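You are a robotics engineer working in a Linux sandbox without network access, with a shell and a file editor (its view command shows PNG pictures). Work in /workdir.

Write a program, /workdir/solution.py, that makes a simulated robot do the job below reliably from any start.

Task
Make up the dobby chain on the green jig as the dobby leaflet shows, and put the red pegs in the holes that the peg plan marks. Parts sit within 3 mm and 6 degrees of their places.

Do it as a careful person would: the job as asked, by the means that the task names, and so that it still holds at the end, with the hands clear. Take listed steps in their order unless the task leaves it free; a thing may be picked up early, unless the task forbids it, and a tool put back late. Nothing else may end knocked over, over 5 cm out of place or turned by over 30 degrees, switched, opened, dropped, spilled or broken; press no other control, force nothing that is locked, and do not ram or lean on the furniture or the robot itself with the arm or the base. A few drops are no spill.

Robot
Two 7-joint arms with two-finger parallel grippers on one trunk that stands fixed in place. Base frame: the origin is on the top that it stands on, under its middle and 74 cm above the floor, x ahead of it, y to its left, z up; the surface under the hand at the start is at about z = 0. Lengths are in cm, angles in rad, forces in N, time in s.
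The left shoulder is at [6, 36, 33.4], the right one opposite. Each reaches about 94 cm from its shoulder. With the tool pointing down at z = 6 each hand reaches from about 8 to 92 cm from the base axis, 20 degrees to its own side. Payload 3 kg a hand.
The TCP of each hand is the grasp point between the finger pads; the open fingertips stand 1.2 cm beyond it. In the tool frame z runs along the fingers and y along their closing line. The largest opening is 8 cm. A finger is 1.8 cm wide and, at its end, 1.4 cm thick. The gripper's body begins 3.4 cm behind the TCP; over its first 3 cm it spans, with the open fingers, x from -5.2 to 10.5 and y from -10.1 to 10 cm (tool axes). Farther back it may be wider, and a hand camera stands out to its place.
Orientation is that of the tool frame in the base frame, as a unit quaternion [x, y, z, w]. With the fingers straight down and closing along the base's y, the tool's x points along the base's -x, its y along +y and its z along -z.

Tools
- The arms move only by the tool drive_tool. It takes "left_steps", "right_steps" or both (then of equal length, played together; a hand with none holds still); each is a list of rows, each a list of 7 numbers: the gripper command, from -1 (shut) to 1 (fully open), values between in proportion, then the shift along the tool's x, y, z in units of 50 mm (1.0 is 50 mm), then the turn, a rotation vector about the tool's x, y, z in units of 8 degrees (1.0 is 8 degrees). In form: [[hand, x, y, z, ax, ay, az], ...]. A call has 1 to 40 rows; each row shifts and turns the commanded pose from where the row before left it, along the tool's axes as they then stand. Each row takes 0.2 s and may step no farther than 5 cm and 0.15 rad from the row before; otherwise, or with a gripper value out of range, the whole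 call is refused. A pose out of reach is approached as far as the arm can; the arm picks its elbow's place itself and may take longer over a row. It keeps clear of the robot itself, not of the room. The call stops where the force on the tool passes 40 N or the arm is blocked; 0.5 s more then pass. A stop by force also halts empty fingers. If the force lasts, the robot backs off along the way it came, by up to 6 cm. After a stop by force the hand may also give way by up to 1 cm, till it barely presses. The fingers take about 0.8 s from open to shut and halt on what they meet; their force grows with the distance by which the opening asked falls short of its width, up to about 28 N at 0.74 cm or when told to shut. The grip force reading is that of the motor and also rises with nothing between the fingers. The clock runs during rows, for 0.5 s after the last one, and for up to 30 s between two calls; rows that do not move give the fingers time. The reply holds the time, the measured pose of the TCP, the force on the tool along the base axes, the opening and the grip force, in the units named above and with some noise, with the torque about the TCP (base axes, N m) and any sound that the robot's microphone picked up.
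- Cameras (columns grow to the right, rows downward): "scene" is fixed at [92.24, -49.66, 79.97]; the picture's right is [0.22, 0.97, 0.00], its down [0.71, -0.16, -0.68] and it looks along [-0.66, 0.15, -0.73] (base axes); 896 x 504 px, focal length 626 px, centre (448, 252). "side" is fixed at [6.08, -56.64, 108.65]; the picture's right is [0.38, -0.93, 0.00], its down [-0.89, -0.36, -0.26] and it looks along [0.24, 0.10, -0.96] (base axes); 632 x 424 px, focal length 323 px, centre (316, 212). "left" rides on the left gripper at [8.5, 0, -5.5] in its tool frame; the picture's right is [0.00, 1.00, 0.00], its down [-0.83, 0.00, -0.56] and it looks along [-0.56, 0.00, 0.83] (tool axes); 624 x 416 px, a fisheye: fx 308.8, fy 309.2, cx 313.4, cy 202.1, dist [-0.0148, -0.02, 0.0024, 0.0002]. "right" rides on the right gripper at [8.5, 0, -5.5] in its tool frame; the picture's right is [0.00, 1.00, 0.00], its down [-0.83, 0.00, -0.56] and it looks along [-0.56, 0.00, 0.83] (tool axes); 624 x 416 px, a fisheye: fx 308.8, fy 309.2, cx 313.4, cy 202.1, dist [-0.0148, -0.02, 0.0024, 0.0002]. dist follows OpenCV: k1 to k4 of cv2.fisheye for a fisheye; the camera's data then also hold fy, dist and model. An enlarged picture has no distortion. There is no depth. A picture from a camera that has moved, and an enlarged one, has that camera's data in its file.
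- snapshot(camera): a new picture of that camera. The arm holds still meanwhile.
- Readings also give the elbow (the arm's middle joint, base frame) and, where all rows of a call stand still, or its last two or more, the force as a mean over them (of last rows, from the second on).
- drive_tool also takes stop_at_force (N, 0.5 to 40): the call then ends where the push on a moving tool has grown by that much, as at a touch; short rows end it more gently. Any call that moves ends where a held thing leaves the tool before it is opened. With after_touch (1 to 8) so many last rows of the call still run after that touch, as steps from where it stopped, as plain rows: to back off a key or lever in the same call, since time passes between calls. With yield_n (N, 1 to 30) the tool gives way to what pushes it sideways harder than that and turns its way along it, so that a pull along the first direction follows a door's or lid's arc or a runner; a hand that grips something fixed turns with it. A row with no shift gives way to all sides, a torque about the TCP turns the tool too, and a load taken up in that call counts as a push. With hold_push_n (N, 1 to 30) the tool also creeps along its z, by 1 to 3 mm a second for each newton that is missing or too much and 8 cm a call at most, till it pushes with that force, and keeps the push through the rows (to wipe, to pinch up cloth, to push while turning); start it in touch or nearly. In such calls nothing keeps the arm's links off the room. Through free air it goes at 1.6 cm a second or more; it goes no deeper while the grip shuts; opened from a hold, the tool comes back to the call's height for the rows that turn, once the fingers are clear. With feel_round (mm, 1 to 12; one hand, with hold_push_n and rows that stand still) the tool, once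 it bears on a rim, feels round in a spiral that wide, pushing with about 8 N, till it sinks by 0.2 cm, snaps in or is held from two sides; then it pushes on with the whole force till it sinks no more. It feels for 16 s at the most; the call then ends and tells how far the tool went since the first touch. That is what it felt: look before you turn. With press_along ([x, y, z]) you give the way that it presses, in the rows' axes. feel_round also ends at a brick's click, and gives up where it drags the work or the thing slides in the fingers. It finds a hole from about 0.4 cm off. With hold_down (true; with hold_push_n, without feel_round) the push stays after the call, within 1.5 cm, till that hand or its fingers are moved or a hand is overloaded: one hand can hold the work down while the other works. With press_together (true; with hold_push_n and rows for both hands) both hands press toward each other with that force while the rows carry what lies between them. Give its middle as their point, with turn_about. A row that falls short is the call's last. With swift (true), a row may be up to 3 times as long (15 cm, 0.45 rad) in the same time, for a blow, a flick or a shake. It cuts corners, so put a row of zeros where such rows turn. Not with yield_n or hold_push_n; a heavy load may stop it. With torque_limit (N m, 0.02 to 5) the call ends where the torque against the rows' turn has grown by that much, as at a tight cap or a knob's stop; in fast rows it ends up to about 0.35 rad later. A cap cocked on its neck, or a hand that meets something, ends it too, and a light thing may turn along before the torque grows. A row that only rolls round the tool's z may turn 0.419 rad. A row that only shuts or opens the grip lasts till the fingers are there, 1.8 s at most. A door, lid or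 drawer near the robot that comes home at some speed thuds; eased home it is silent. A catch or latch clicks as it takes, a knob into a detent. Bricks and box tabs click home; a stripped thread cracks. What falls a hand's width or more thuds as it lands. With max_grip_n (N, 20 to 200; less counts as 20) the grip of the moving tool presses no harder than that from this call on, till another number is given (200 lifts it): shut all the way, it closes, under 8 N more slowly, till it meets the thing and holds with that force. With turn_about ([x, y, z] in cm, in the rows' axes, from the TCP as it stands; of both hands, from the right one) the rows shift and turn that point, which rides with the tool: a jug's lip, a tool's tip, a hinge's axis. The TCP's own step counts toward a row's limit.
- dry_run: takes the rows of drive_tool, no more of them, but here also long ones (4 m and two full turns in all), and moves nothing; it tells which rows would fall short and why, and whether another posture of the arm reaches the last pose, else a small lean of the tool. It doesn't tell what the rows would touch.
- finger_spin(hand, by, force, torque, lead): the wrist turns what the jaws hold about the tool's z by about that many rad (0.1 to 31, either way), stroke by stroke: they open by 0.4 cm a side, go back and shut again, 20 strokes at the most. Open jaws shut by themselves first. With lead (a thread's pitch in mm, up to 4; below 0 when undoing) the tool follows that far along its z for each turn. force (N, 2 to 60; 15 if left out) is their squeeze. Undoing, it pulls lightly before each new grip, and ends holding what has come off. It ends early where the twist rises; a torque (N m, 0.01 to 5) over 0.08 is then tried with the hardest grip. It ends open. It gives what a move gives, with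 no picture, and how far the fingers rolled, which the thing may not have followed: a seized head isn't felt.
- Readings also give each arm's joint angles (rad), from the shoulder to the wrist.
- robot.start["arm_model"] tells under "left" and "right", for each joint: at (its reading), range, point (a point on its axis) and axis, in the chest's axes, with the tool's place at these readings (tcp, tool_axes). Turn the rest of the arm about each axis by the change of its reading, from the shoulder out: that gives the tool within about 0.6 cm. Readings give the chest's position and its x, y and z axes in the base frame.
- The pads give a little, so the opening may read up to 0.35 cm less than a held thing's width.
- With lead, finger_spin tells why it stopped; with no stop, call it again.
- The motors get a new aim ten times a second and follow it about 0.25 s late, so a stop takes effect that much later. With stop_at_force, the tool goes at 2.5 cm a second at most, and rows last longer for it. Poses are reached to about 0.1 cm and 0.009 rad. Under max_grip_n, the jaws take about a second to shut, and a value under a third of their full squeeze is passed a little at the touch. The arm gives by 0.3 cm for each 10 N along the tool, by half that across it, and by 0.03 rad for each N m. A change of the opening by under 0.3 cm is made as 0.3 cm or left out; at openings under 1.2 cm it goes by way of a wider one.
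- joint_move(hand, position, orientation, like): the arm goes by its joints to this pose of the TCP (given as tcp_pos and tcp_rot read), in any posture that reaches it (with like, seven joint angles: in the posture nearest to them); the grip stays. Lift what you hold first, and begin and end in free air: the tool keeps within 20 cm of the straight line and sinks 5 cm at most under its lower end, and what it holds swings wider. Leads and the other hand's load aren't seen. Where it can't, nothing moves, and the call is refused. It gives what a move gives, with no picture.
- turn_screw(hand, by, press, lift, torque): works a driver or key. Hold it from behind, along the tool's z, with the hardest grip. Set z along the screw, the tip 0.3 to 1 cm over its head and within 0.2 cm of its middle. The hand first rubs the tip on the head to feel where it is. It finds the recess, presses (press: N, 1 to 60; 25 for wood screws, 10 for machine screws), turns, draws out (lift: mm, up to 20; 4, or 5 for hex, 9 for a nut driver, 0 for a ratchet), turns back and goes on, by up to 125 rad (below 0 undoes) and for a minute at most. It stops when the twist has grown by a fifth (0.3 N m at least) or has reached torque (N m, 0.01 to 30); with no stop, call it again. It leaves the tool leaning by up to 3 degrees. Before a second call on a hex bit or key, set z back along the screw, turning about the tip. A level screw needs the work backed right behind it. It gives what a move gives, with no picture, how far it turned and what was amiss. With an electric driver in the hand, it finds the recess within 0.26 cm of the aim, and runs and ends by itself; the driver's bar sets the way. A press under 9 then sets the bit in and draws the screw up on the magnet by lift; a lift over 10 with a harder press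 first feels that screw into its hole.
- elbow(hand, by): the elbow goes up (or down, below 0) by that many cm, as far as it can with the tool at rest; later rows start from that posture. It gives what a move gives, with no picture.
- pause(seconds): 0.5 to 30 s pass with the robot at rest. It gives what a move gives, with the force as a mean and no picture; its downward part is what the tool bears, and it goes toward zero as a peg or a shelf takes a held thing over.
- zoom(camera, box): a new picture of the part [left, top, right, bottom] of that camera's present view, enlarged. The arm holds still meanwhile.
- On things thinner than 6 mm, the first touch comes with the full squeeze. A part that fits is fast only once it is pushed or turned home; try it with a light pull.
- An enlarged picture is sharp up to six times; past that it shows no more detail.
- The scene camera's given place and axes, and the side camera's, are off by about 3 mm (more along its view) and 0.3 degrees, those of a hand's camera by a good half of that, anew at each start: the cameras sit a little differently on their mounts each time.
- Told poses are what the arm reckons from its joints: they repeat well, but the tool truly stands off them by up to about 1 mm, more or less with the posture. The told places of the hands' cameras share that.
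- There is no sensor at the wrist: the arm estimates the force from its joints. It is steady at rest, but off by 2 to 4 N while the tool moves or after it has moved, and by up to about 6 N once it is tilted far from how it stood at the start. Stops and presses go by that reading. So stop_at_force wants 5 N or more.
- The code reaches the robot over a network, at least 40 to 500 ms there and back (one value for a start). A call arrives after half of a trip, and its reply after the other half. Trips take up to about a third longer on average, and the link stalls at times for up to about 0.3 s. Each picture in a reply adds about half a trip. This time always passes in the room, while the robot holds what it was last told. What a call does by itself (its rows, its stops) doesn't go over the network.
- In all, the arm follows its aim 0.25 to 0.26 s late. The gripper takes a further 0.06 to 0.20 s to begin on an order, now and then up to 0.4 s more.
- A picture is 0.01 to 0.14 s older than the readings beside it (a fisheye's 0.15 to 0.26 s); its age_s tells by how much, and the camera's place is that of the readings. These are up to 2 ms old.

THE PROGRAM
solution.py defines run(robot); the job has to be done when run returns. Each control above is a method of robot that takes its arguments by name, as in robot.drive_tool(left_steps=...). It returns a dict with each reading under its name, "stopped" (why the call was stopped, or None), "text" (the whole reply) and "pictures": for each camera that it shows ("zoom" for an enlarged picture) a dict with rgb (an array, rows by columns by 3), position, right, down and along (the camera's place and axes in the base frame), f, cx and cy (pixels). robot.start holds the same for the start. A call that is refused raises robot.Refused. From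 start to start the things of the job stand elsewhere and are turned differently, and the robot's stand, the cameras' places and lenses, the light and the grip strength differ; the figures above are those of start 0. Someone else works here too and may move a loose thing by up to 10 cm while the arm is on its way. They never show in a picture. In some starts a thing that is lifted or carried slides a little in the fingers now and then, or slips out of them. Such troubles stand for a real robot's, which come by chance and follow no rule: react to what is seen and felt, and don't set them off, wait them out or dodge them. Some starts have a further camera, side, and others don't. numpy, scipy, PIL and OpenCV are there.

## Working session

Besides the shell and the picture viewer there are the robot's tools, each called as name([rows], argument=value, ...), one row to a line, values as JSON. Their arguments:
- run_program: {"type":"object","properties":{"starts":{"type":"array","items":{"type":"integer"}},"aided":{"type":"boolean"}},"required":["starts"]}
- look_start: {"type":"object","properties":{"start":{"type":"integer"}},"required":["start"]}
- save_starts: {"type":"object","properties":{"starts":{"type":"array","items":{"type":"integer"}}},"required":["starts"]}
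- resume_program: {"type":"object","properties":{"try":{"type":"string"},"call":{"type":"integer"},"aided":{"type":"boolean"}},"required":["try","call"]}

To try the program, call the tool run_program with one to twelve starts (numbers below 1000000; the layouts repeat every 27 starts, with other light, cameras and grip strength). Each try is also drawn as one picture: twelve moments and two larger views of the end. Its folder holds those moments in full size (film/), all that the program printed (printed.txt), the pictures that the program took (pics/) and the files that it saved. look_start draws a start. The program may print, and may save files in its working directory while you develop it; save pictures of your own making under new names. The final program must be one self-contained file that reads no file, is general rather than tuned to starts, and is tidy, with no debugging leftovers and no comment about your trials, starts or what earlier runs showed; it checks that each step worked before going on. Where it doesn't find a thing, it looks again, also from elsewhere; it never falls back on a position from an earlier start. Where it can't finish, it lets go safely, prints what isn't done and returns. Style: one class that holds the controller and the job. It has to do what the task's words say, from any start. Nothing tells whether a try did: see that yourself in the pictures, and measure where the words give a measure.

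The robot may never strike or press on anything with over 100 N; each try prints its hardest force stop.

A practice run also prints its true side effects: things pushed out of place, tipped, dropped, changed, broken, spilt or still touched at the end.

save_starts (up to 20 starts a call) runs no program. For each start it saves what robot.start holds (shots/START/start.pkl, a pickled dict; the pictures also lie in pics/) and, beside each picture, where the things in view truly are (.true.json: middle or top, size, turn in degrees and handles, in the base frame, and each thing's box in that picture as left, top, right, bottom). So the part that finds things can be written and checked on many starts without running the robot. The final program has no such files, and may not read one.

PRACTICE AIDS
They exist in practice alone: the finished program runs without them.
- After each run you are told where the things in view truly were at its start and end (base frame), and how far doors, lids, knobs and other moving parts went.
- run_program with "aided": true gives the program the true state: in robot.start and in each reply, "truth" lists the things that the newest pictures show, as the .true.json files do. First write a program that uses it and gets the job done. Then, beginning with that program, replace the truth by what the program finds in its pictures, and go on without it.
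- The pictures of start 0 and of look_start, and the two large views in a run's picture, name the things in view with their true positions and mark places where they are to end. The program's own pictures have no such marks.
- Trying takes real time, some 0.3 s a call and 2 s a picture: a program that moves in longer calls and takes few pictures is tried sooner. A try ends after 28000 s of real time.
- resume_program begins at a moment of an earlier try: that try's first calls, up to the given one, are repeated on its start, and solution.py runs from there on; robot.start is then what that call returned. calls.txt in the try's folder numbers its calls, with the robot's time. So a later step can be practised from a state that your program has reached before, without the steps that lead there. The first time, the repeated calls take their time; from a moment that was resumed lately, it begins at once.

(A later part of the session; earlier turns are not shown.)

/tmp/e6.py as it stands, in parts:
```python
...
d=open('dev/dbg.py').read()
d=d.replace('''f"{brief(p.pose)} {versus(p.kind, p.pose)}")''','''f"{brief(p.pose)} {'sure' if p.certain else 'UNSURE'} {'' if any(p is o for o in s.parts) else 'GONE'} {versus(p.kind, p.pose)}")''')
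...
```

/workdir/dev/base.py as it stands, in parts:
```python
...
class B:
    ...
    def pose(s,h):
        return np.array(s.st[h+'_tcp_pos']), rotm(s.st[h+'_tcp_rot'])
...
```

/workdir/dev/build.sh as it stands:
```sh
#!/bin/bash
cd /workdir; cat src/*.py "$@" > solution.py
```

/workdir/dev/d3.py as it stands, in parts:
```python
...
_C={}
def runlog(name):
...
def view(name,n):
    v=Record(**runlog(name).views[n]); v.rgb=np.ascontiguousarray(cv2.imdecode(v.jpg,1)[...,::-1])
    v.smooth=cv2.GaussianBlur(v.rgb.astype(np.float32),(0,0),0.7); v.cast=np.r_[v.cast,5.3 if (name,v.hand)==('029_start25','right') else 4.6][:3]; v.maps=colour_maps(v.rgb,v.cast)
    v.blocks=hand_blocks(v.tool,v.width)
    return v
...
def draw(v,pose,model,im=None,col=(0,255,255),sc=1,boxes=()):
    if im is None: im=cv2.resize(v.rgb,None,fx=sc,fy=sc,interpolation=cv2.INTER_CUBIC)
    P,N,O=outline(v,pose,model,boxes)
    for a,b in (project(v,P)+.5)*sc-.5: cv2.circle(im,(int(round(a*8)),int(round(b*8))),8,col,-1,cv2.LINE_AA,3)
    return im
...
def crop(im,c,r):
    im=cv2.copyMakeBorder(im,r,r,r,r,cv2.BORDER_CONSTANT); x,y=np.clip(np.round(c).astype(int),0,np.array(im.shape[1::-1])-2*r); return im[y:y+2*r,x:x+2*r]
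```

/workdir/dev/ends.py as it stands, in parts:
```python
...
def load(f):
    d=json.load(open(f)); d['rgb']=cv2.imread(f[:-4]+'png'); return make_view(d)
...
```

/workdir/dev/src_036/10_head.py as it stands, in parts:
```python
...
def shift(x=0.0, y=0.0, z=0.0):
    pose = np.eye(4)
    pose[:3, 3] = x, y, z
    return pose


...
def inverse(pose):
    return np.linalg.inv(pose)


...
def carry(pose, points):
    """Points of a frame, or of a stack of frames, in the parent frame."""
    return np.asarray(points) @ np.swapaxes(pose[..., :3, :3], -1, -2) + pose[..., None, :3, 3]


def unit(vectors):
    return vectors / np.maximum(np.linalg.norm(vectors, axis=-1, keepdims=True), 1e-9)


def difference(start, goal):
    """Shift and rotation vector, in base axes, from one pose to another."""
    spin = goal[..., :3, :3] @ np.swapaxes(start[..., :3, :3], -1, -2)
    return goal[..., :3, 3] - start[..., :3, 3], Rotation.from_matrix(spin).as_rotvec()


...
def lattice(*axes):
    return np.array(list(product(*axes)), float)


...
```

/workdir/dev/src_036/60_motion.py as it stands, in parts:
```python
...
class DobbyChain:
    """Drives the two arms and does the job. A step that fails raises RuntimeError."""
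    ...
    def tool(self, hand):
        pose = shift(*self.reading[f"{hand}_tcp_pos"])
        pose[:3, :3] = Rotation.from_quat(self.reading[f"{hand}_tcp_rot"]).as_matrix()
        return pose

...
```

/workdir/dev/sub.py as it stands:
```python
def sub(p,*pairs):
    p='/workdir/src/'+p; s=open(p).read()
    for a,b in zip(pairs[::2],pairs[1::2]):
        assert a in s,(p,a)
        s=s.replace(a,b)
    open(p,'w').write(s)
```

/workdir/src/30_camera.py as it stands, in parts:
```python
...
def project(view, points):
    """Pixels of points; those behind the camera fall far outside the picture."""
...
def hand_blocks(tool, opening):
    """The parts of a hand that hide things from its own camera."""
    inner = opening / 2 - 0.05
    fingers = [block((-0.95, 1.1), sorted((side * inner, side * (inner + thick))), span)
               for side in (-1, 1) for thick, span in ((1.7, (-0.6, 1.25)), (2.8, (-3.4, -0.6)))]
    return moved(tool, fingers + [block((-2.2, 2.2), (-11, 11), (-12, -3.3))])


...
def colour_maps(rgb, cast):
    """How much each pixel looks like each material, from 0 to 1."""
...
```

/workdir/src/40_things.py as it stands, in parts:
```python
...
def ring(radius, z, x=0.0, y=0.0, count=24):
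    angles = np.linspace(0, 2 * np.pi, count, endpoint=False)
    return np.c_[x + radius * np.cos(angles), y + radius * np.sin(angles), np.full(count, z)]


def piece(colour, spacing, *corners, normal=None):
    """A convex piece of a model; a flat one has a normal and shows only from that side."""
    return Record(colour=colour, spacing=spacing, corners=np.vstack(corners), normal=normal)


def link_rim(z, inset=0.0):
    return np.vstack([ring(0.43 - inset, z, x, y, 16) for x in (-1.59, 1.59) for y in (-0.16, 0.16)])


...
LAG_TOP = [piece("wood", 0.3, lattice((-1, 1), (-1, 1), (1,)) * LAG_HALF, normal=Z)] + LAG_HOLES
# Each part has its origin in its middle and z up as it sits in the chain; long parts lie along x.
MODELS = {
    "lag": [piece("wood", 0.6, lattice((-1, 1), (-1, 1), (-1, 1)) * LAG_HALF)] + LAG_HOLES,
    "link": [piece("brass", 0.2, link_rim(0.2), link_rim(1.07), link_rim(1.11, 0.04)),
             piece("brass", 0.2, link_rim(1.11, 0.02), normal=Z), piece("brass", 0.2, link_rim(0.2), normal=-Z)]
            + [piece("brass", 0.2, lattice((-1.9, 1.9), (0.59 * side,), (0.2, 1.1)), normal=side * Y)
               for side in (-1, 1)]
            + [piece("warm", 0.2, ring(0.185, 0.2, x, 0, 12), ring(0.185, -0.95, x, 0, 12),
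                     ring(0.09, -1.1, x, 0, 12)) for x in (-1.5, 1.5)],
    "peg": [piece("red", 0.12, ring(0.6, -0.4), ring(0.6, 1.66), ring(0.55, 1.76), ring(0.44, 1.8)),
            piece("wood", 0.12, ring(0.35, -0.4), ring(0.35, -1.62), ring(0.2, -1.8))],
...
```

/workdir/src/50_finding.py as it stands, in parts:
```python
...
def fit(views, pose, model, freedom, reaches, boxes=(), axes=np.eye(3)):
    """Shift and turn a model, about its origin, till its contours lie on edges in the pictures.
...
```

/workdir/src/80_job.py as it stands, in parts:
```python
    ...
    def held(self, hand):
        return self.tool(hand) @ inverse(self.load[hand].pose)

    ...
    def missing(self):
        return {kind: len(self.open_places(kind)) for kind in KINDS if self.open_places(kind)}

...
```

```bash
cd /workdir && cat > dev/r11.py <<'E'
exec(open('/workdir/dev/d3.py').read())
np.set_printoptions(precision=2,suppress=True,linewidth=200)
from collections import defaultdict
S=defaultdict(list); NM={'link':'brass link','peg':'dobby peg'}
for name in sorted(os.path.basename(d) for d in glob.glob('/workdir/runs/03[3456]_start*')):
    if not os.path.exists(f'/workdir/runs/{name}/views.pkl'): continue
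    L=runlog(name); stage=0; pick=None
    for f in L.fits:
        if f.name not in NM or f.views[0]<0 or len(f.views)>1: continue
        v=L.views[f.views[0]]; fr=tuple(np.round(f.freedom[:3],2))
        tr=[t for t in v['truth'] if t['name']==NM[f.name] and np.linalg.norm(np.array(t['centre'])-f.result[:3,3])<0.8]
        if not tr: continue
        c=np.array(tr[0]['centre']); R=v['tool'][:3,:3]
        if fr==(0.4,0.4,0): pick=(f.result[:3,3]-c)@R; stage=0
        if fr==(0.2,0.08,0.1) and v['load'] is not None:
            k=f.name+('_ends' if v['load'].width>3 else '')
            if f.result[2,2]<0.9 or (stage==0 and pick is None): continue
            if stage==0: S[k,'0pick'].append(pick); S[k,'0prior'].append((f.pose[:3,3]-c)@R); pick=None
            S[k,'after%d'%min(stage,3)].append((f.result[:3,3]-c)@R); S[k,'move%d'%min(stage,3)].append((f.result-f.pose)[:3,3]@R); stage+=1
    _C.clear()
for k in sorted(S): print(k,len(S[k]),np.mean(S[k],0),np.std(S[k],0))
E
python3 dev/r11.py
```

```text
('link', '0pick') 156 [-0.01  0.01 -0.  ] [0.08 0.07 0.02]
('link', '0prior') 156 [-0.01  0.01 -0.01] [0.09 0.07 0.05]
('link', 'after0') 156 [-0.06  0.01 -0.02] [0.08 0.07 0.05]
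('link', 'after1') 155 [-0.06  0.01 -0.03] [0.08 0.06 0.06]
('link', 'after2') 127 [-0.06  0.01 -0.04] [0.08 0.06 0.08]
('link', 'move0') 156 [-0.05  0.01 -0.02] [0.06 0.06 0.05]
('link', 'move1') 155 [ 0.01  0.   -0.  ] [0.06 0.04 0.04]
('link', 'move2') 127 [-0. -0. -0.] [0.04 0.02 0.04]
('link_ends', '0pick') 34 [-0.04  0.04 -0.  ] [0.06 0.06 0.03]
('link_ends', '0prior') 34 [-0.07  0.   -0.  ] [0.07 0.05 0.04]
('link_ends', 'after0') 34 [-0.15  0.02  0.02] [0.08 0.08 0.07]
('link_ends', 'after1') 30 [-0.16  0.03  0.03] [0.1  0.08 0.05]
('link_ends', 'after2') 25 [-0.17  0.03  0.03] [0.09 0.09 0.07]
('link_ends', 'move0') 34 [-0.08  0.02  0.02] [0.08 0.06 0.05]
('link_ends', 'move1') 30 [-0.02 -0.    0.03] [0.07 0.04 0.06]
('link_ends', 'move2') 25 [ 0.01 -0.   -0.01] [0.05 0.03 0.03]
('peg', '0pick') 181 [-0.05  0.02 -0.  ] [0.08 0.06 0.02]
('peg', '0prior') 181 [-0.03  0.   -0.  ] [0.08 0.06 0.05]
('peg', 'after0') 181 [-0.05  0.01 -0.02] [0.08 0.06 0.06]
('peg', 'after1') 180 [-0.06  0.01 -0.02] [0.08 0.06 0.06]
('peg', 'after2') 154 [-0.07  0.01 -0.01] [0.09 0.06 0.06]
('peg', 'after3') 2 [ 0.01 -0.   -0.1 ] [0.04 0.06 0.09]
('peg', 'move0') 181 [-0.02  0.01 -0.02] [0.05 0.06 0.05]
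('peg', 'move1') 180 [-0.01 -0.    0.01] [0.05 0.03 0.04]
('peg', 'move2') 154 [-0.01 -0.    0.01] [0.03 0.02 0.02]
('peg', 'move3') 2 [ 0.   -0.01  0.02] [0.01 0.01 0.05]
('peg_ends', '0pick') 3 [-0.05 -0.01 -0.01] [0.05 0.08 0.  ]
('peg_ends', '0prior') 3 [ 0.04  0.03 -0.12] [0.05 0.09 0.06]
('peg_ends', 'after0') 3 [ 0.17  0.01 -0.17] [0.05 0.08 0.06]
('peg_ends', 'move0') 3 [ 0.13 -0.01 -0.05] [0.01 0.02 0.01]
```

```bash
cd /workdir && cat > dev/r12.py <<'E'
exec(open('/workdir/dev/d3.py').read())
np.set_printoptions(precision=2,suppress=True,linewidth=200)
T=[]
for name,n0 in (('036_start2046',289),('035_start2033',289),('036_start2044',452)):
    L=runlog(name)
    F=[f for f in L.fits if f.name=='link' and n0-14<=f.n<=n0 and f.freedom[1]==0.08]
    for f in F:
        v=view(name,f.views[0]); t=min((t for t in v.truth if t['name']=='brass link'),key=lambda t:np.linalg.norm(np.array(t['centre'])-f.result[:3,3]))
        R=v.tool[:3,:3]; print(name,f.n,'prior',(f.pose[:3,3]-t['centre'])@R,'post',(f.result[:3,3]-t['centre'])@R,'spin',np.degrees(difference(f.pose,f.result)[1])@R,t['tilt'],v.error)
    for f in (F[0],F[-2]):
        v=view(name,f.views[0]); sc=600/np.ptp(project(v,carry(f.result,[(-3,0,0),(3,0,0)]))[:,0])
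        im=draw(v,f.result,MODELS['link'],sc=sc); c=(project(v,f.result[:3,3])+.5)*sc
        T.append(crop(im,c,300)[130:490,:,::-1])
cv2.imwrite('dev/v.png',np.vstack([np.hstack(T[i:i+2]) for i in range(0,6,2)]))
E
python3 dev/r12.py
```

```text
036_start2046 281 prior [ 0.05  0.1  -0.01] post [-0.15  0.14  0.13] spin [-0.05 -0.88 -0.23] 0 [0.01 0.02 0.15]
036_start2046 285 prior [-0.16  0.08  0.1 ] post [-0.35  0.06  0.16] spin [-1.49  0.04 -1.31] 1 [0.01 0.02 0.15]
036_start2046 289 prior [-0.38  0.1   0.23] post [-0.37  0.08  0.22] spin [ 1.35 -0.45  1.63] 1 [0.01 0.02 0.15]
035_start2033 281 prior [-0.14  0.02  0.02] post [-0.15  0.16  0.  ] spin [-1.18 -0.59 -1.65] 1 [-0.04 -0.11  0.03]
035_start2033 285 prior [-0.15  0.09 -0.02] post [-0.28  0.03  0.04] spin [ 0.24 -0.38  0.41] 1 [-0.04 -0.11  0.03]
035_start2033 289 prior [-0.32  0.1   0.04] post [-0.27  0.13 -0.  ] spin [ 2.42 -0.02  3.39] 2 [-0.04 -0.11  0.03]
036_start2044 444 prior [-0.05 -0.04 -0.  ] post [-0.2  -0.04  0.04] spin [-0.38 -0.25 -0.5 ] 0 [-0.05  0.03  0.23]
036_start2044 448 prior [-0.24  0.03  0.04] post [-0.23  0.01  0.07] spin [-0.85  0.57 -1.57] 0 [-0.05  0.03  0.23]
036_start2044 452 prior [-0.28 -0.01  0.1 ] post [-0.27  0.01  0.04] spin [-0.2  -0.65 -0.02] 1 [-0.05  0.03  0.23]
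```

View /workdir/dev/v.png

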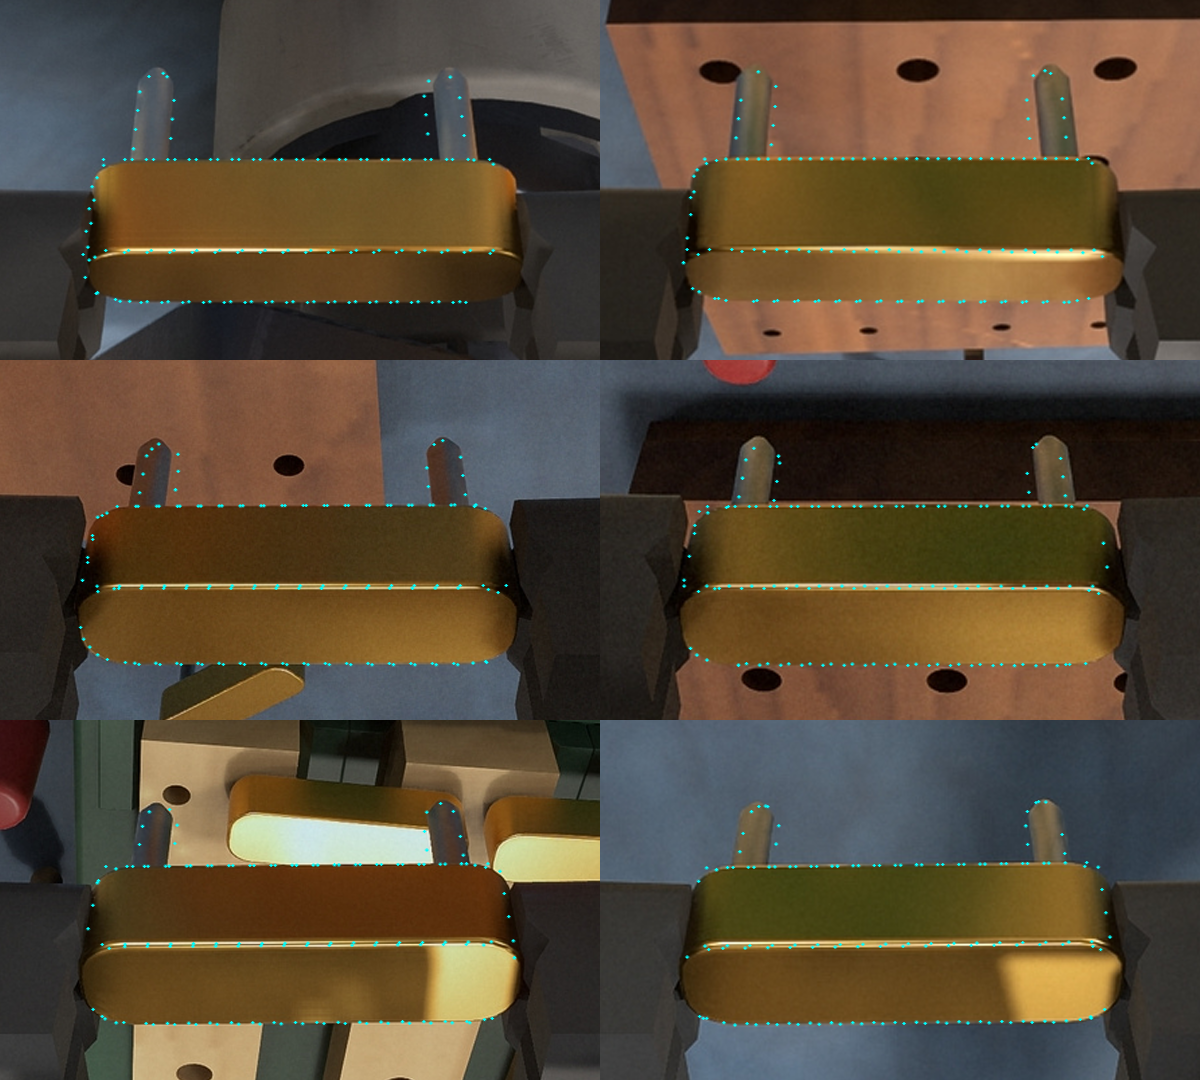

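```bash
cd /workdir && cat > dev/r13.py <<'E'
exec(open('/workdir/dev/d3.py').read())
np.set_printoptions(precision=3,suppress=True,linewidth=200)
import os
if not os.path.exists('dev/held.pkl'):
    D=[]
    for name in sorted(os.path.basename(d) for d in glob.glob('/workdir/runs/03[3456]_start*')):
        if not os.path.exists(f'/workdir/runs/{name}/views.pkl'): continue
        L=runlog(name); seq=None
        for f in L.fits:
            if f.name!='link' or f.views[0]<0 or len(f.views)>1: continue
            v=L.views[f.views[0]]; fr=tuple(np.round(f.freedom[:3],2))
            if fr==(0.4,0.4,0): seq=dict(name=name,steps=[]); D.append(seq)
            if fr==(0.2,0.08,0.1) and v['load'] is not None and seq is not None:
                tr=[t for t in v['truth'] if t['name']=='brass link' and np.linalg.norm(np.array(t['centre'])-f.result[:3,3])<0.8]
                if not tr or f.result[2,2]<0.9 or (seq['steps'] and seq['steps'][0]['v']['hand']!=v['hand']): seq=None; continue
                E=[g.result[:3,3]-u['centre'] for g in L.fits if g.name=='top' and g.views==f.views for u in v['truth'] if u['name']=='dobby lag' and np.linalg.norm(np.array(u['centre'])-g.result[:3,3])<1]
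                seq['steps'].append(dict(v=v,prior=f.pose,c=np.array(tr[0]['centre']),lag=np.mean(E,0) if E else None))
        _C.clear()
    D=[d for d in D if len(d['steps'])>=3 and d['steps'][2]['lag'] is not None]
    pickle.dump(D,open('dev/held.pkl','wb'))
D=pickle.load(open('dev/held.pkl','rb'))
def mk(d):
    v=Record(**d); v.rgb=np.ascontiguousarray(cv2.imdecode(v.jpg,1)[...,::-1]); v.smooth=cv2.GaussianBlur(v.rgb.astype(np.float32),(0,0),0.7)
    v.maps={k:m for k,m in colour_maps(v.rgb,np.r_[v.cast,4.6][:3]).items() if k in('brass','warm')}; v.blocks=hand_blocks(v.tool,v.width); return v
def model(L=1.59,W=0.16,lo=0.2,hi=1.11,ps=0.2,pr=0.185):
    def rim(z,inset=0.0): return np.vstack([ring(0.43-inset,z,x,y,16) for x in(-L,L) for y in(-W,W)])
    return ([piece("brass",0.2,rim(lo),rim(hi-.04),rim(hi,0.04)),piece("brass",0.2,rim(hi,0.02),normal=Z),piece("brass",0.2,rim(lo),normal=-Z)]
      +[piece("brass",0.2,lattice((-L-.31,L+.31),((W+.43)*s,),(lo,hi-.01)),normal=s*Y) for s in(-1,1)]
      +[piece("warm",ps,ring(pr,0.2,x,0,12),ring(pr,-0.95,x,0,12),ring(0.09,-1.1,x,0,12)) for x in(-1.5,1.5)])
VAR=eval(sys.argv[1])
def one(d):
    cv2.setNumThreads(1); V=[mk(s['v']) for s in d['steps'][:3]]; out=[]
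    for kw in VAR:
        kw=dict(kw); fr=kw.pop('fr',(0.2,0.08,0.1)); M=model(**kw); inhand=inverse(V[0].tool)@d['steps'][0]['prior']; play=4*(V[0].load.width>3); q=[]
        for v in V:
            if fr: r=fit([v],v.tool@inhand,M,(*fr,play,3,play),(0.4,0.25,0.2),(),v.tool[:3,:3]); inhand=inverse(v.tool)@r.pose; q.append(r.quality)
        s=d['steps'][2]; P=v.tool@inhand; fw=unit(v.tool[:3,0]*(1,1,0)); e=P[:3,3]-s['c']-s['lag']; tip=carry(P,[(0,0,-1.1)])[0]-P[:3,3]
        out.append((play,e@fw,e@np.cross(Z,fw),e[2],np.mean(q or [0])))
    return out
if __name__=='__main__':
    from multiprocessing import Pool
    with Pool(2) as p: R=np.array(p.map(one,D))
    for i,kw in enumerate(VAR):
        print(kw)
        for pl in(0,4):
            r=R[R[:,i,0]==pl,i,1:]; print('   ','ends ' if pl else 'flank',len(r),'mean',r.mean(0),'std',r.std(0),'max',np.abs(r[:,:2]).max(0))
E
time OMP_NUM_THREADS=1 python3 dev/r13.py "[{},dict(fr=None),dict(L=1.56),dict(L=1.53),dict(W=0.14),dict(lo=0.22,hi=1.09),dict(ps=0.08),dict(fr=(0.1,0.08,0.07)),dict(fr=(0.05,0.05,0.05))]"
```

```text
{}
    flank 127 mean [-0.066 -0.01  -0.052  0.457] std [0.078 0.041 0.081 0.064] max [0.288 0.128]
    ends  25 mean [-0.144  0.    -0.128  0.498] std [0.081 0.055 0.059 0.05 ] max [0.252 0.126]
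{'fr': None}
    flank 127 mean [-0.017 -0.006 -0.07   0.   ] std [0.087 0.055 0.059 0.   ] max [0.348 0.182]
    ends  25 mean [-0.048  0.023 -0.079  0.   ] std [0.065 0.057 0.081 0.   ] max [0.167 0.171]
{'L': 1.56}
    flank 127 mean [-0.033 -0.01  -0.014  0.46 ] std [0.084 0.041 0.068 0.065] max [0.287 0.129]
    ends  25 mean [-0.115 -0.    -0.093  0.494] std [0.082 0.049 0.06  0.05 ] max [0.238 0.098]
{'L': 1.53}
    flank 127 mean [ 0.002 -0.01   0.028  0.459] std [0.085 0.041 0.069 0.062] max [0.267 0.135]
    ends  25 mean [-0.096  0.008 -0.066  0.485] std [0.098 0.045 0.071 0.05 ] max [0.279 0.092]
{'W': 0.14}
    flank 127 mean [ 0.001 -0.01   0.008  0.439] std [0.076 0.043 0.073 0.062] max [0.283 0.129]
    ends  25 mean [-0.082 -0.009 -0.014  0.497] std [0.077 0.06  0.098 0.051] max [0.196 0.136]
{'lo': 0.22, 'hi': 1.09}
    flank 127 mean [-0.014 -0.01   0.003  0.461] std [0.075 0.041 0.085 0.064] max [0.257 0.121]
    ends  25 mean [-0.005 -0.012 -0.013  0.501] std [0.062 0.067 0.078 0.046] max [0.16  0.139]
{'ps': 0.08}
    flank 127 mean [-0.05  -0.01  -0.04   0.422] std [0.073 0.04  0.084 0.07 ] max [0.255 0.131]
    ends  25 mean [-0.12  -0.007 -0.114  0.466] std [0.074 0.058 0.063 0.06 ] max [0.219 0.133]
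{'fr': (0.1, 0.08, 0.07)}
    flank 127 mean [-0.06  -0.01  -0.047  0.454] std [0.072 0.04  0.054 0.063] max [0.29  0.128]
    ends  25 mean [-0.147 -0.005 -0.126  0.495] std [0.082 0.052 0.053 0.051] max [0.254 0.125]
{'fr': (0.05, 0.05, 0.05)}
    flank 127 mean [-0.047 -0.01  -0.042  0.449] std [0.073 0.041 0.052 0.064] max [0.318 0.127]
    ends  25 mean [-0.118 -0.001 -0.107  0.484] std [0.078 0.056 0.045 0.042] max [0.246 0.123]
real	1m8.483s
user	2m0.951s
sys	0m3.958s
```

```bash
cd /workdir && python3 - <<'E'
exec(open('dev/sub.py').read())
sub('40_things.py',
'''    "link": [piece("brass", 0.2, link_rim(0.2), link_rim(1.07), link_rim(1.11, 0.04)),
             piece("brass", 0.2, link_rim(1.11, 0.02), normal=Z), piece("brass", 0.2, link_rim(0.2), normal=-Z)]
            + [piece("brass", 0.2, lattice((-1.9, 1.9), (0.59 * side,), (0.2, 1.1)), normal=side * Y)
''','''    "link": [piece("brass", 0.2, link_rim(0.22), link_rim(1.05), link_rim(1.09, 0.04)),
             piece("brass", 0.2, link_rim(1.09, 0.02), normal=Z), piece("brass", 0.2, link_rim(0.22), normal=-Z)]
            + [piece("brass", 0.2, lattice((-1.9, 1.9), (0.59 * side,), (0.22, 1.08)), normal=side * Y)
''')
E
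for d in runs/03[56]_start*; do echo -n "$(grep -c feel_round $d/dbg.txt) "; done; echo
sed -e "s/held.pkl/heldpeg.pkl/g; s/f.name!='link'/f.name!='peg'/; s/'brass link'/'dobby peg'/; s/in('brass','warm')/in('red','wood')/" dev/r13.py | python3 -c "
import sys,re
s=sys.stdin.read()
a=s.index('def model'); b=s.index('VAR=')
s=s[:a]+'''def model(r=0.6,top=1.8,lo=-0.4,sr=0.35,tip=-1.8):
    return [piece('red',0.12,ring(r,lo),ring(r,top-.14),ring(r-.05,top-.04),ring(r-.16,top)),piece('wood',0.12,ring(sr,-0.4),ring(sr,tip+.18),ring(0.2,tip))]
'''+s[b:]
s=s.replace('(*fr,play,3,play)','(*fr,0,3,0)').replace('for pl in(0,4)','for pl in(0,)')
open('dev/r14.py','w').write(s)"
time OMP_NUM_THREADS=1 python3 dev/r14.py "[{},dict(fr=None),dict(r=0.585),dict(top=1.78),dict(tip=-1.77),dict(lo=-0.38),dict(top=1.78,tip=-1.78,r=0.59)]"
```

```text
6 0 3 4 1 2 4 3 1 4 2 0 2 2 1 1 3 3 2 4 2 4 4 5 
{}
    flank 152 mean [-0.093 -0.008 -0.078  0.523] std [0.075 0.044 0.059 0.056] max [0.304 0.125]
{'fr': None}
    flank 152 mean [-0.066  0.001 -0.093  0.   ] std [0.07  0.07  0.076 0.   ] max [0.255 0.211]
{'r': 0.585}
    flank 152 mean [-0.016 -0.008 -0.006  0.517] std [0.069 0.045 0.078 0.052] max [0.24 0.12]
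{'top': 1.78}
    flank 152 mean [-0.048 -0.008 -0.034  0.526] std [0.066 0.044 0.052 0.055] max [0.256 0.124]
{'tip': -1.77}
    flank 152 mean [-0.105 -0.008 -0.098  0.523] std [0.079 0.044 0.065 0.058] max [0.32  0.124]
{'lo': -0.38}
    flank 152 mean [-0.038 -0.008 -0.04   0.526] std [0.063 0.045 0.052 0.057] max [0.25  0.131]
{'top': 1.78, 'tip': -1.78, 'r': 0.59}
    flank 152 mean [-0.004 -0.008  0.002  0.525] std [0.062 0.044 0.066 0.053] max [0.212 0.123]
real	0m47.746s
user	1m19.429s
sys	0m4.499s
```

```bash
cd /workdir && OMP_NUM_THREADS=1 python3 dev/r14.py "[dict(top=1.78,lo=-0.38),dict(top=1.78,lo=-0.39,r=0.595),dict(top=1.78,r=0.59),dict(top=1.79,lo=-0.39,r=0.59),dict(top=1.78,lo=-0.38,tip=-1.82)]"; for d in runs/03[56]_start*; do grep -h -B8 feel_round $d/dbg.txt | grep -E "fit (link|peg|lag) " | awk '{print $3}'; done | sort | uniq -c
```

```text
{'top': 1.78, 'lo': -0.38}
    flank 152 mean [ 0.007 -0.008  0.004  0.528] std [0.059 0.044 0.048 0.057] max [0.189 0.124]
{'top': 1.78, 'lo': -0.39, 'r': 0.595}
    flank 152 mean [ 0.005 -0.008  0.009  0.525] std [0.061 0.044 0.058 0.056] max [0.2   0.126]
{'top': 1.78, 'r': 0.59}
    flank 152 mean [ 0.003 -0.008  0.013  0.523] std [0.063 0.044 0.067 0.054] max [0.205 0.122]
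{'top': 1.79, 'lo': -0.39, 'r': 0.59}
    flank 152 mean [ 0.008 -0.008  0.011  0.523] std [0.061 0.045 0.067 0.053] max [0.202 0.124]
{'top': 1.78, 'lo': -0.38, 'tip': -1.82}
    flank 152 mean [ 0.015 -0.008  0.016  0.526] std [0.06  0.044 0.05  0.057] max [0.181 0.13 ]
     45 lag
     22 link
      4 peg
```

```bash
cd /workdir && python3 - <<'E'
exec(open('dev/sub.py').read())
sub('40_things.py',
'ring(0.6, -0.4), ring(0.6, 1.66), ring(0.55, 1.76), ring(0.44, 1.8))','ring(0.6, -0.38), ring(0.6, 1.64), ring(0.55, 1.74), ring(0.44, 1.78))',
'''# Each part has its origin in its middle and z up as it sits in the chain; long parts lie along x.
''','''# Each part has its origin in its middle and z up as it sits in the chain; long parts lie along x.
# The rounded edges of links and pegs are set a little inward, where pictures show them.
''')
E
cat > dev/jigfix.py <<'E'

DobbyChain.locate_jig = lambda self: shift(33.5, 7.0)
_missing = DobbyChain.make_chain
STOP = lambda self: "link" not in self.missing()
E
dev/build.sh dev/dbg.py dev/short.py dev/jigfix.py; cat dev/ev.sh dev/lg.sh
```

```text
# ev.sh run [from line] [n lines]: the events of a run
grep -E '^\[[0-9]+\] (push|rake done|inspect done|set_aside done|loosen|pick [lr]|insert done|rest [lr]|hand_over|survey done|!!)|stopped' runs/$1/dbg.txt | grep -v -E "stop_at_force': 8.*force|!! no route" | sed -E 's/ +/ /g; s/done [0-9.]+s/done/; s/\[ /[/g; s/ \]/]/g' | tail -n +${2:-1} | head -${3:-60} | cut -c1-${4:-150}
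#!/bin/bash
# lg.sh run from to : log lines between call numbers, without chatter
awk -v a=$2 -v b=$3 '/^\[/{n=substr($1,2)+0} n>=a&&n<=b' /workdir/runs/$1/dbg.txt | grep -v -E "^(left|right)_|\] (gauge|sight|pick) $" | sed -E 's/stopped in row ([0-9]+) \((left|right) hand\): the force on the tool changed.*/TOUCH r\1/; s/ +/ /g' | cut -c1-${4:-170}
```

resume_program(try="039_start134", call=412, aided=true)

```text
start 134: the program ran to its end; ended at 1632 s after 437 calls; force stops 0; side effects: none; picture: runs/042_start134/film.png
truly, at the start (base frame, cm): dobby lag middle [31.3, 25.0, 0.9], turned 3.0 degrees; dobby lag middle [36.0, 31.7, 0.9], turned 5.0 degrees; dobby lag middle [33.1, 38.3, 0.9], turned 0.0 degrees; dobby lag middle [35.4, 44.4, 0.9], turned -4.0 degrees; brass link middle [39.9, -7.7, 1.1], turned -57.0 degrees; brass link middle [45.3, -24.2, 1.1], turned -99.0 degrees; brass link middle [15.7, -11.5, 1.1], turned -150.0 degrees; brass link middle [47.5, -31.1, 1.1], turned 92.0 degrees; brass link middle [21.2, -33.8, 1.1], turned -172.0 degrees; brass link middle [55.6, -36.8, 1.1], turned 44.0 degrees; dobby peg middle [10.6, 2.7, 1.8], turned -179.0 degrees; dobby peg middle [42.7, -33.6, 1.8], turned 135.0 degrees; dobby peg middle [46.1, 12.1, 0.6], turned 86.0 degrees; dobby peg middle [50.0, -20.6, 1.8], turned 59.0 degrees; dobby peg middle [13.9, -3.1, 1.8], turned -11.0 degrees; dobby peg middle [21.5, -7.0, 1.8], turned -110.0 degrees
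truly, at the end (base frame, cm): dobby lag middle [26.9, 7.0, 2.7], turned 90.0 degrees; dobby lag middle [40.1, 7.0, 2.7], turned 90.0 degrees; dobby lag middle [35.7, 7.0, 2.7], turned 90.0 degrees; dobby lag middle [31.3, 7.0, 2.7], turned -90.0 degrees; brass link middle [33.4, -2.6, 3.4], turned -90.0 degrees; brass link middle [33.5, 16.7, 3.4], turned -89.0 degrees; brass link middle [37.9, 16.6, 3.4], turned -91.0 degrees; brass link middle [37.8, -2.6, 3.4], turned 89.0 degrees; brass link middle [29.1, 16.6, 3.4], turned -90.0 degrees; brass link middle [29.1, -2.7, 3.4], turned -90.0 degrees; dobby peg middle [10.6, 2.7, 1.8], turned -179.0 degrees; dobby peg middle [42.7, -33.6, 1.8], turned 135.0 degrees; dobby peg middle [46.1, 12.1, 0.6], turned 86.0 degrees; dobby peg middle [50.0, -20.6, 1.8], turned 59.0 degrees; dobby peg middle [13.9, -3.1, 1.8], turned -11.0 degrees; dobby peg middle [21.5, -7.0, 1.8], turned -110.0 degrees
stopped early 437
```

```bash
cd /workdir && bash dev/ev.sh 042_start134 1 60 170; grep -c feel_round runs/042_start134/dbg.txt
```

```text
[76] inspect done [35.67 7.07 2.7] z[0. 0. 1.] yaw90.1 sure | err [-0.03 0.07 -0.] tyaw 90.0 ttilt 0
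[85] inspect done [40.08 7.03 2.7] z[0. 0. 1.] yaw90.1 sure | err [-0.02 0.03 -0.] tyaw 90.0 ttilt 0
[94] inspect done [31.28 7.02 2.7] z[0. 0. 1.] yaw90.1 sure | err [-0.02 0.02 -0.] tyaw -90.0 ttilt 0
[103] inspect done [26.92 7.01 2.7] z[0. 0. 1.] yaw90.0 sure | err [0.02 0.01 -0.] tyaw 90.0 ttilt 0
[112] inspect done [15.8 -11.43 1.1] z[0. 0. 1.] yaw119.8 sure | err [0.1 0.07 0.] tyaw -150.0 ttilt 0
[121] inspect done [39.97 -7.59 1.1] z[0. 0. 1.] yaw33.1 sure | err [0.07 0.11 0.] tyaw -57.0 ttilt 0
[136] inspect done [47.56 -31.02 1.1] z[0. 0. 1.] yaw2.0 sure | err [0.06 0.08 0.] tyaw 92.0 ttilt 0
[145] inspect done [29.11 15.86 4.25] z[0.02 1. 0.02] yaw-1.3 sure | err [0.11 0.16 0.05] tyaw 95.0 ttilt 90
[154] inspect done [29.27 -1.68 4.17] z[0.02 -1. 0.] yaw1.1 sure | err [0.07 0.12 -0.03] tyaw -91.0 ttilt 90
[163] inspect done [45.42 -24.14 1.1] z[0. 0. -1.] yaw170.7 sure | err [0.12 0.06 0.] tyaw -99.0 ttilt 180
[173] inspect done [46.18 12.24 0.6] z[1. -0.06 0.] yaw-3.6 sure | err [0.08 0.14 0.] tyaw 86.0 ttilt 90
[173] survey done 
[173] pick right w1.15 pitch0 gap1.00 tool [47.56 -31.02 2.68] z[0. 0. -1.] yaw-178.0
[201] insert done True
[201] pick left w1.15 pitch0 gap0.99 tool [15.8 -11.43 2.68] z[0. 0. -1.] yaw119.8
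[232] insert done True
[232] pick left w1.15 pitch0 gap0.35 tool [39.55 -7.87 2.68] z[0. 0. -1.] yaw-146.9
[259] insert done True
[259] pick left w0.8500000000000001 pitch90 gap0.97 tool [29.38 -2.36 5.17] z[-0.34 -0.01 -0.94] yaw-179.0
[270] hand_over 
[286] rest right
[291] drive right 17 {'stop_at_force': 6} [15.45 9.15 2.9] w 3.89 F [-0.6 -0.8 0.4] t 1366.8 stopped in row 15 (right hand): the force on the tool changed by as much as w
[304] inspect done [15.66 11.4 1.1] z[-0. -0. -1.] yaw-0.3 sure | err [0.06 0.2 0.] tyaw 90.0 ttilt 180
[304] pick right w4.0 pitch105 gap0.90 tool [29.11 15.96 5.21] z[0.01 0.28 -0.96] yaw-91.3
[315] hand_over 
[345] insert done True
[345] pick right w1.15 pitch160 gap0.85 tool [46.56 -24.33 1.59] z[-0.34 0.06 -0.94] yaw170.7
[360] hand_over 
[387] drive left 4 {'feel_round': 4} [34.16 16.71 5.05] w 1.1 F [0.6 1.1 0.7] t 1548.6 stopped in row 4 (left hand): it sank and bears again, or is held from two sides; t
[393] insert done True
[393] pick left w4.0 pitch160 gap0.85 tool [15.66 11.3 1.59] z[0. 0.34 -0.94] yaw89.7
[405] hand_over 
[437] insert done True
1
```

```bash
cd /workdir && dev/build.sh dev/dbg.py
```

```text
(no output)
```

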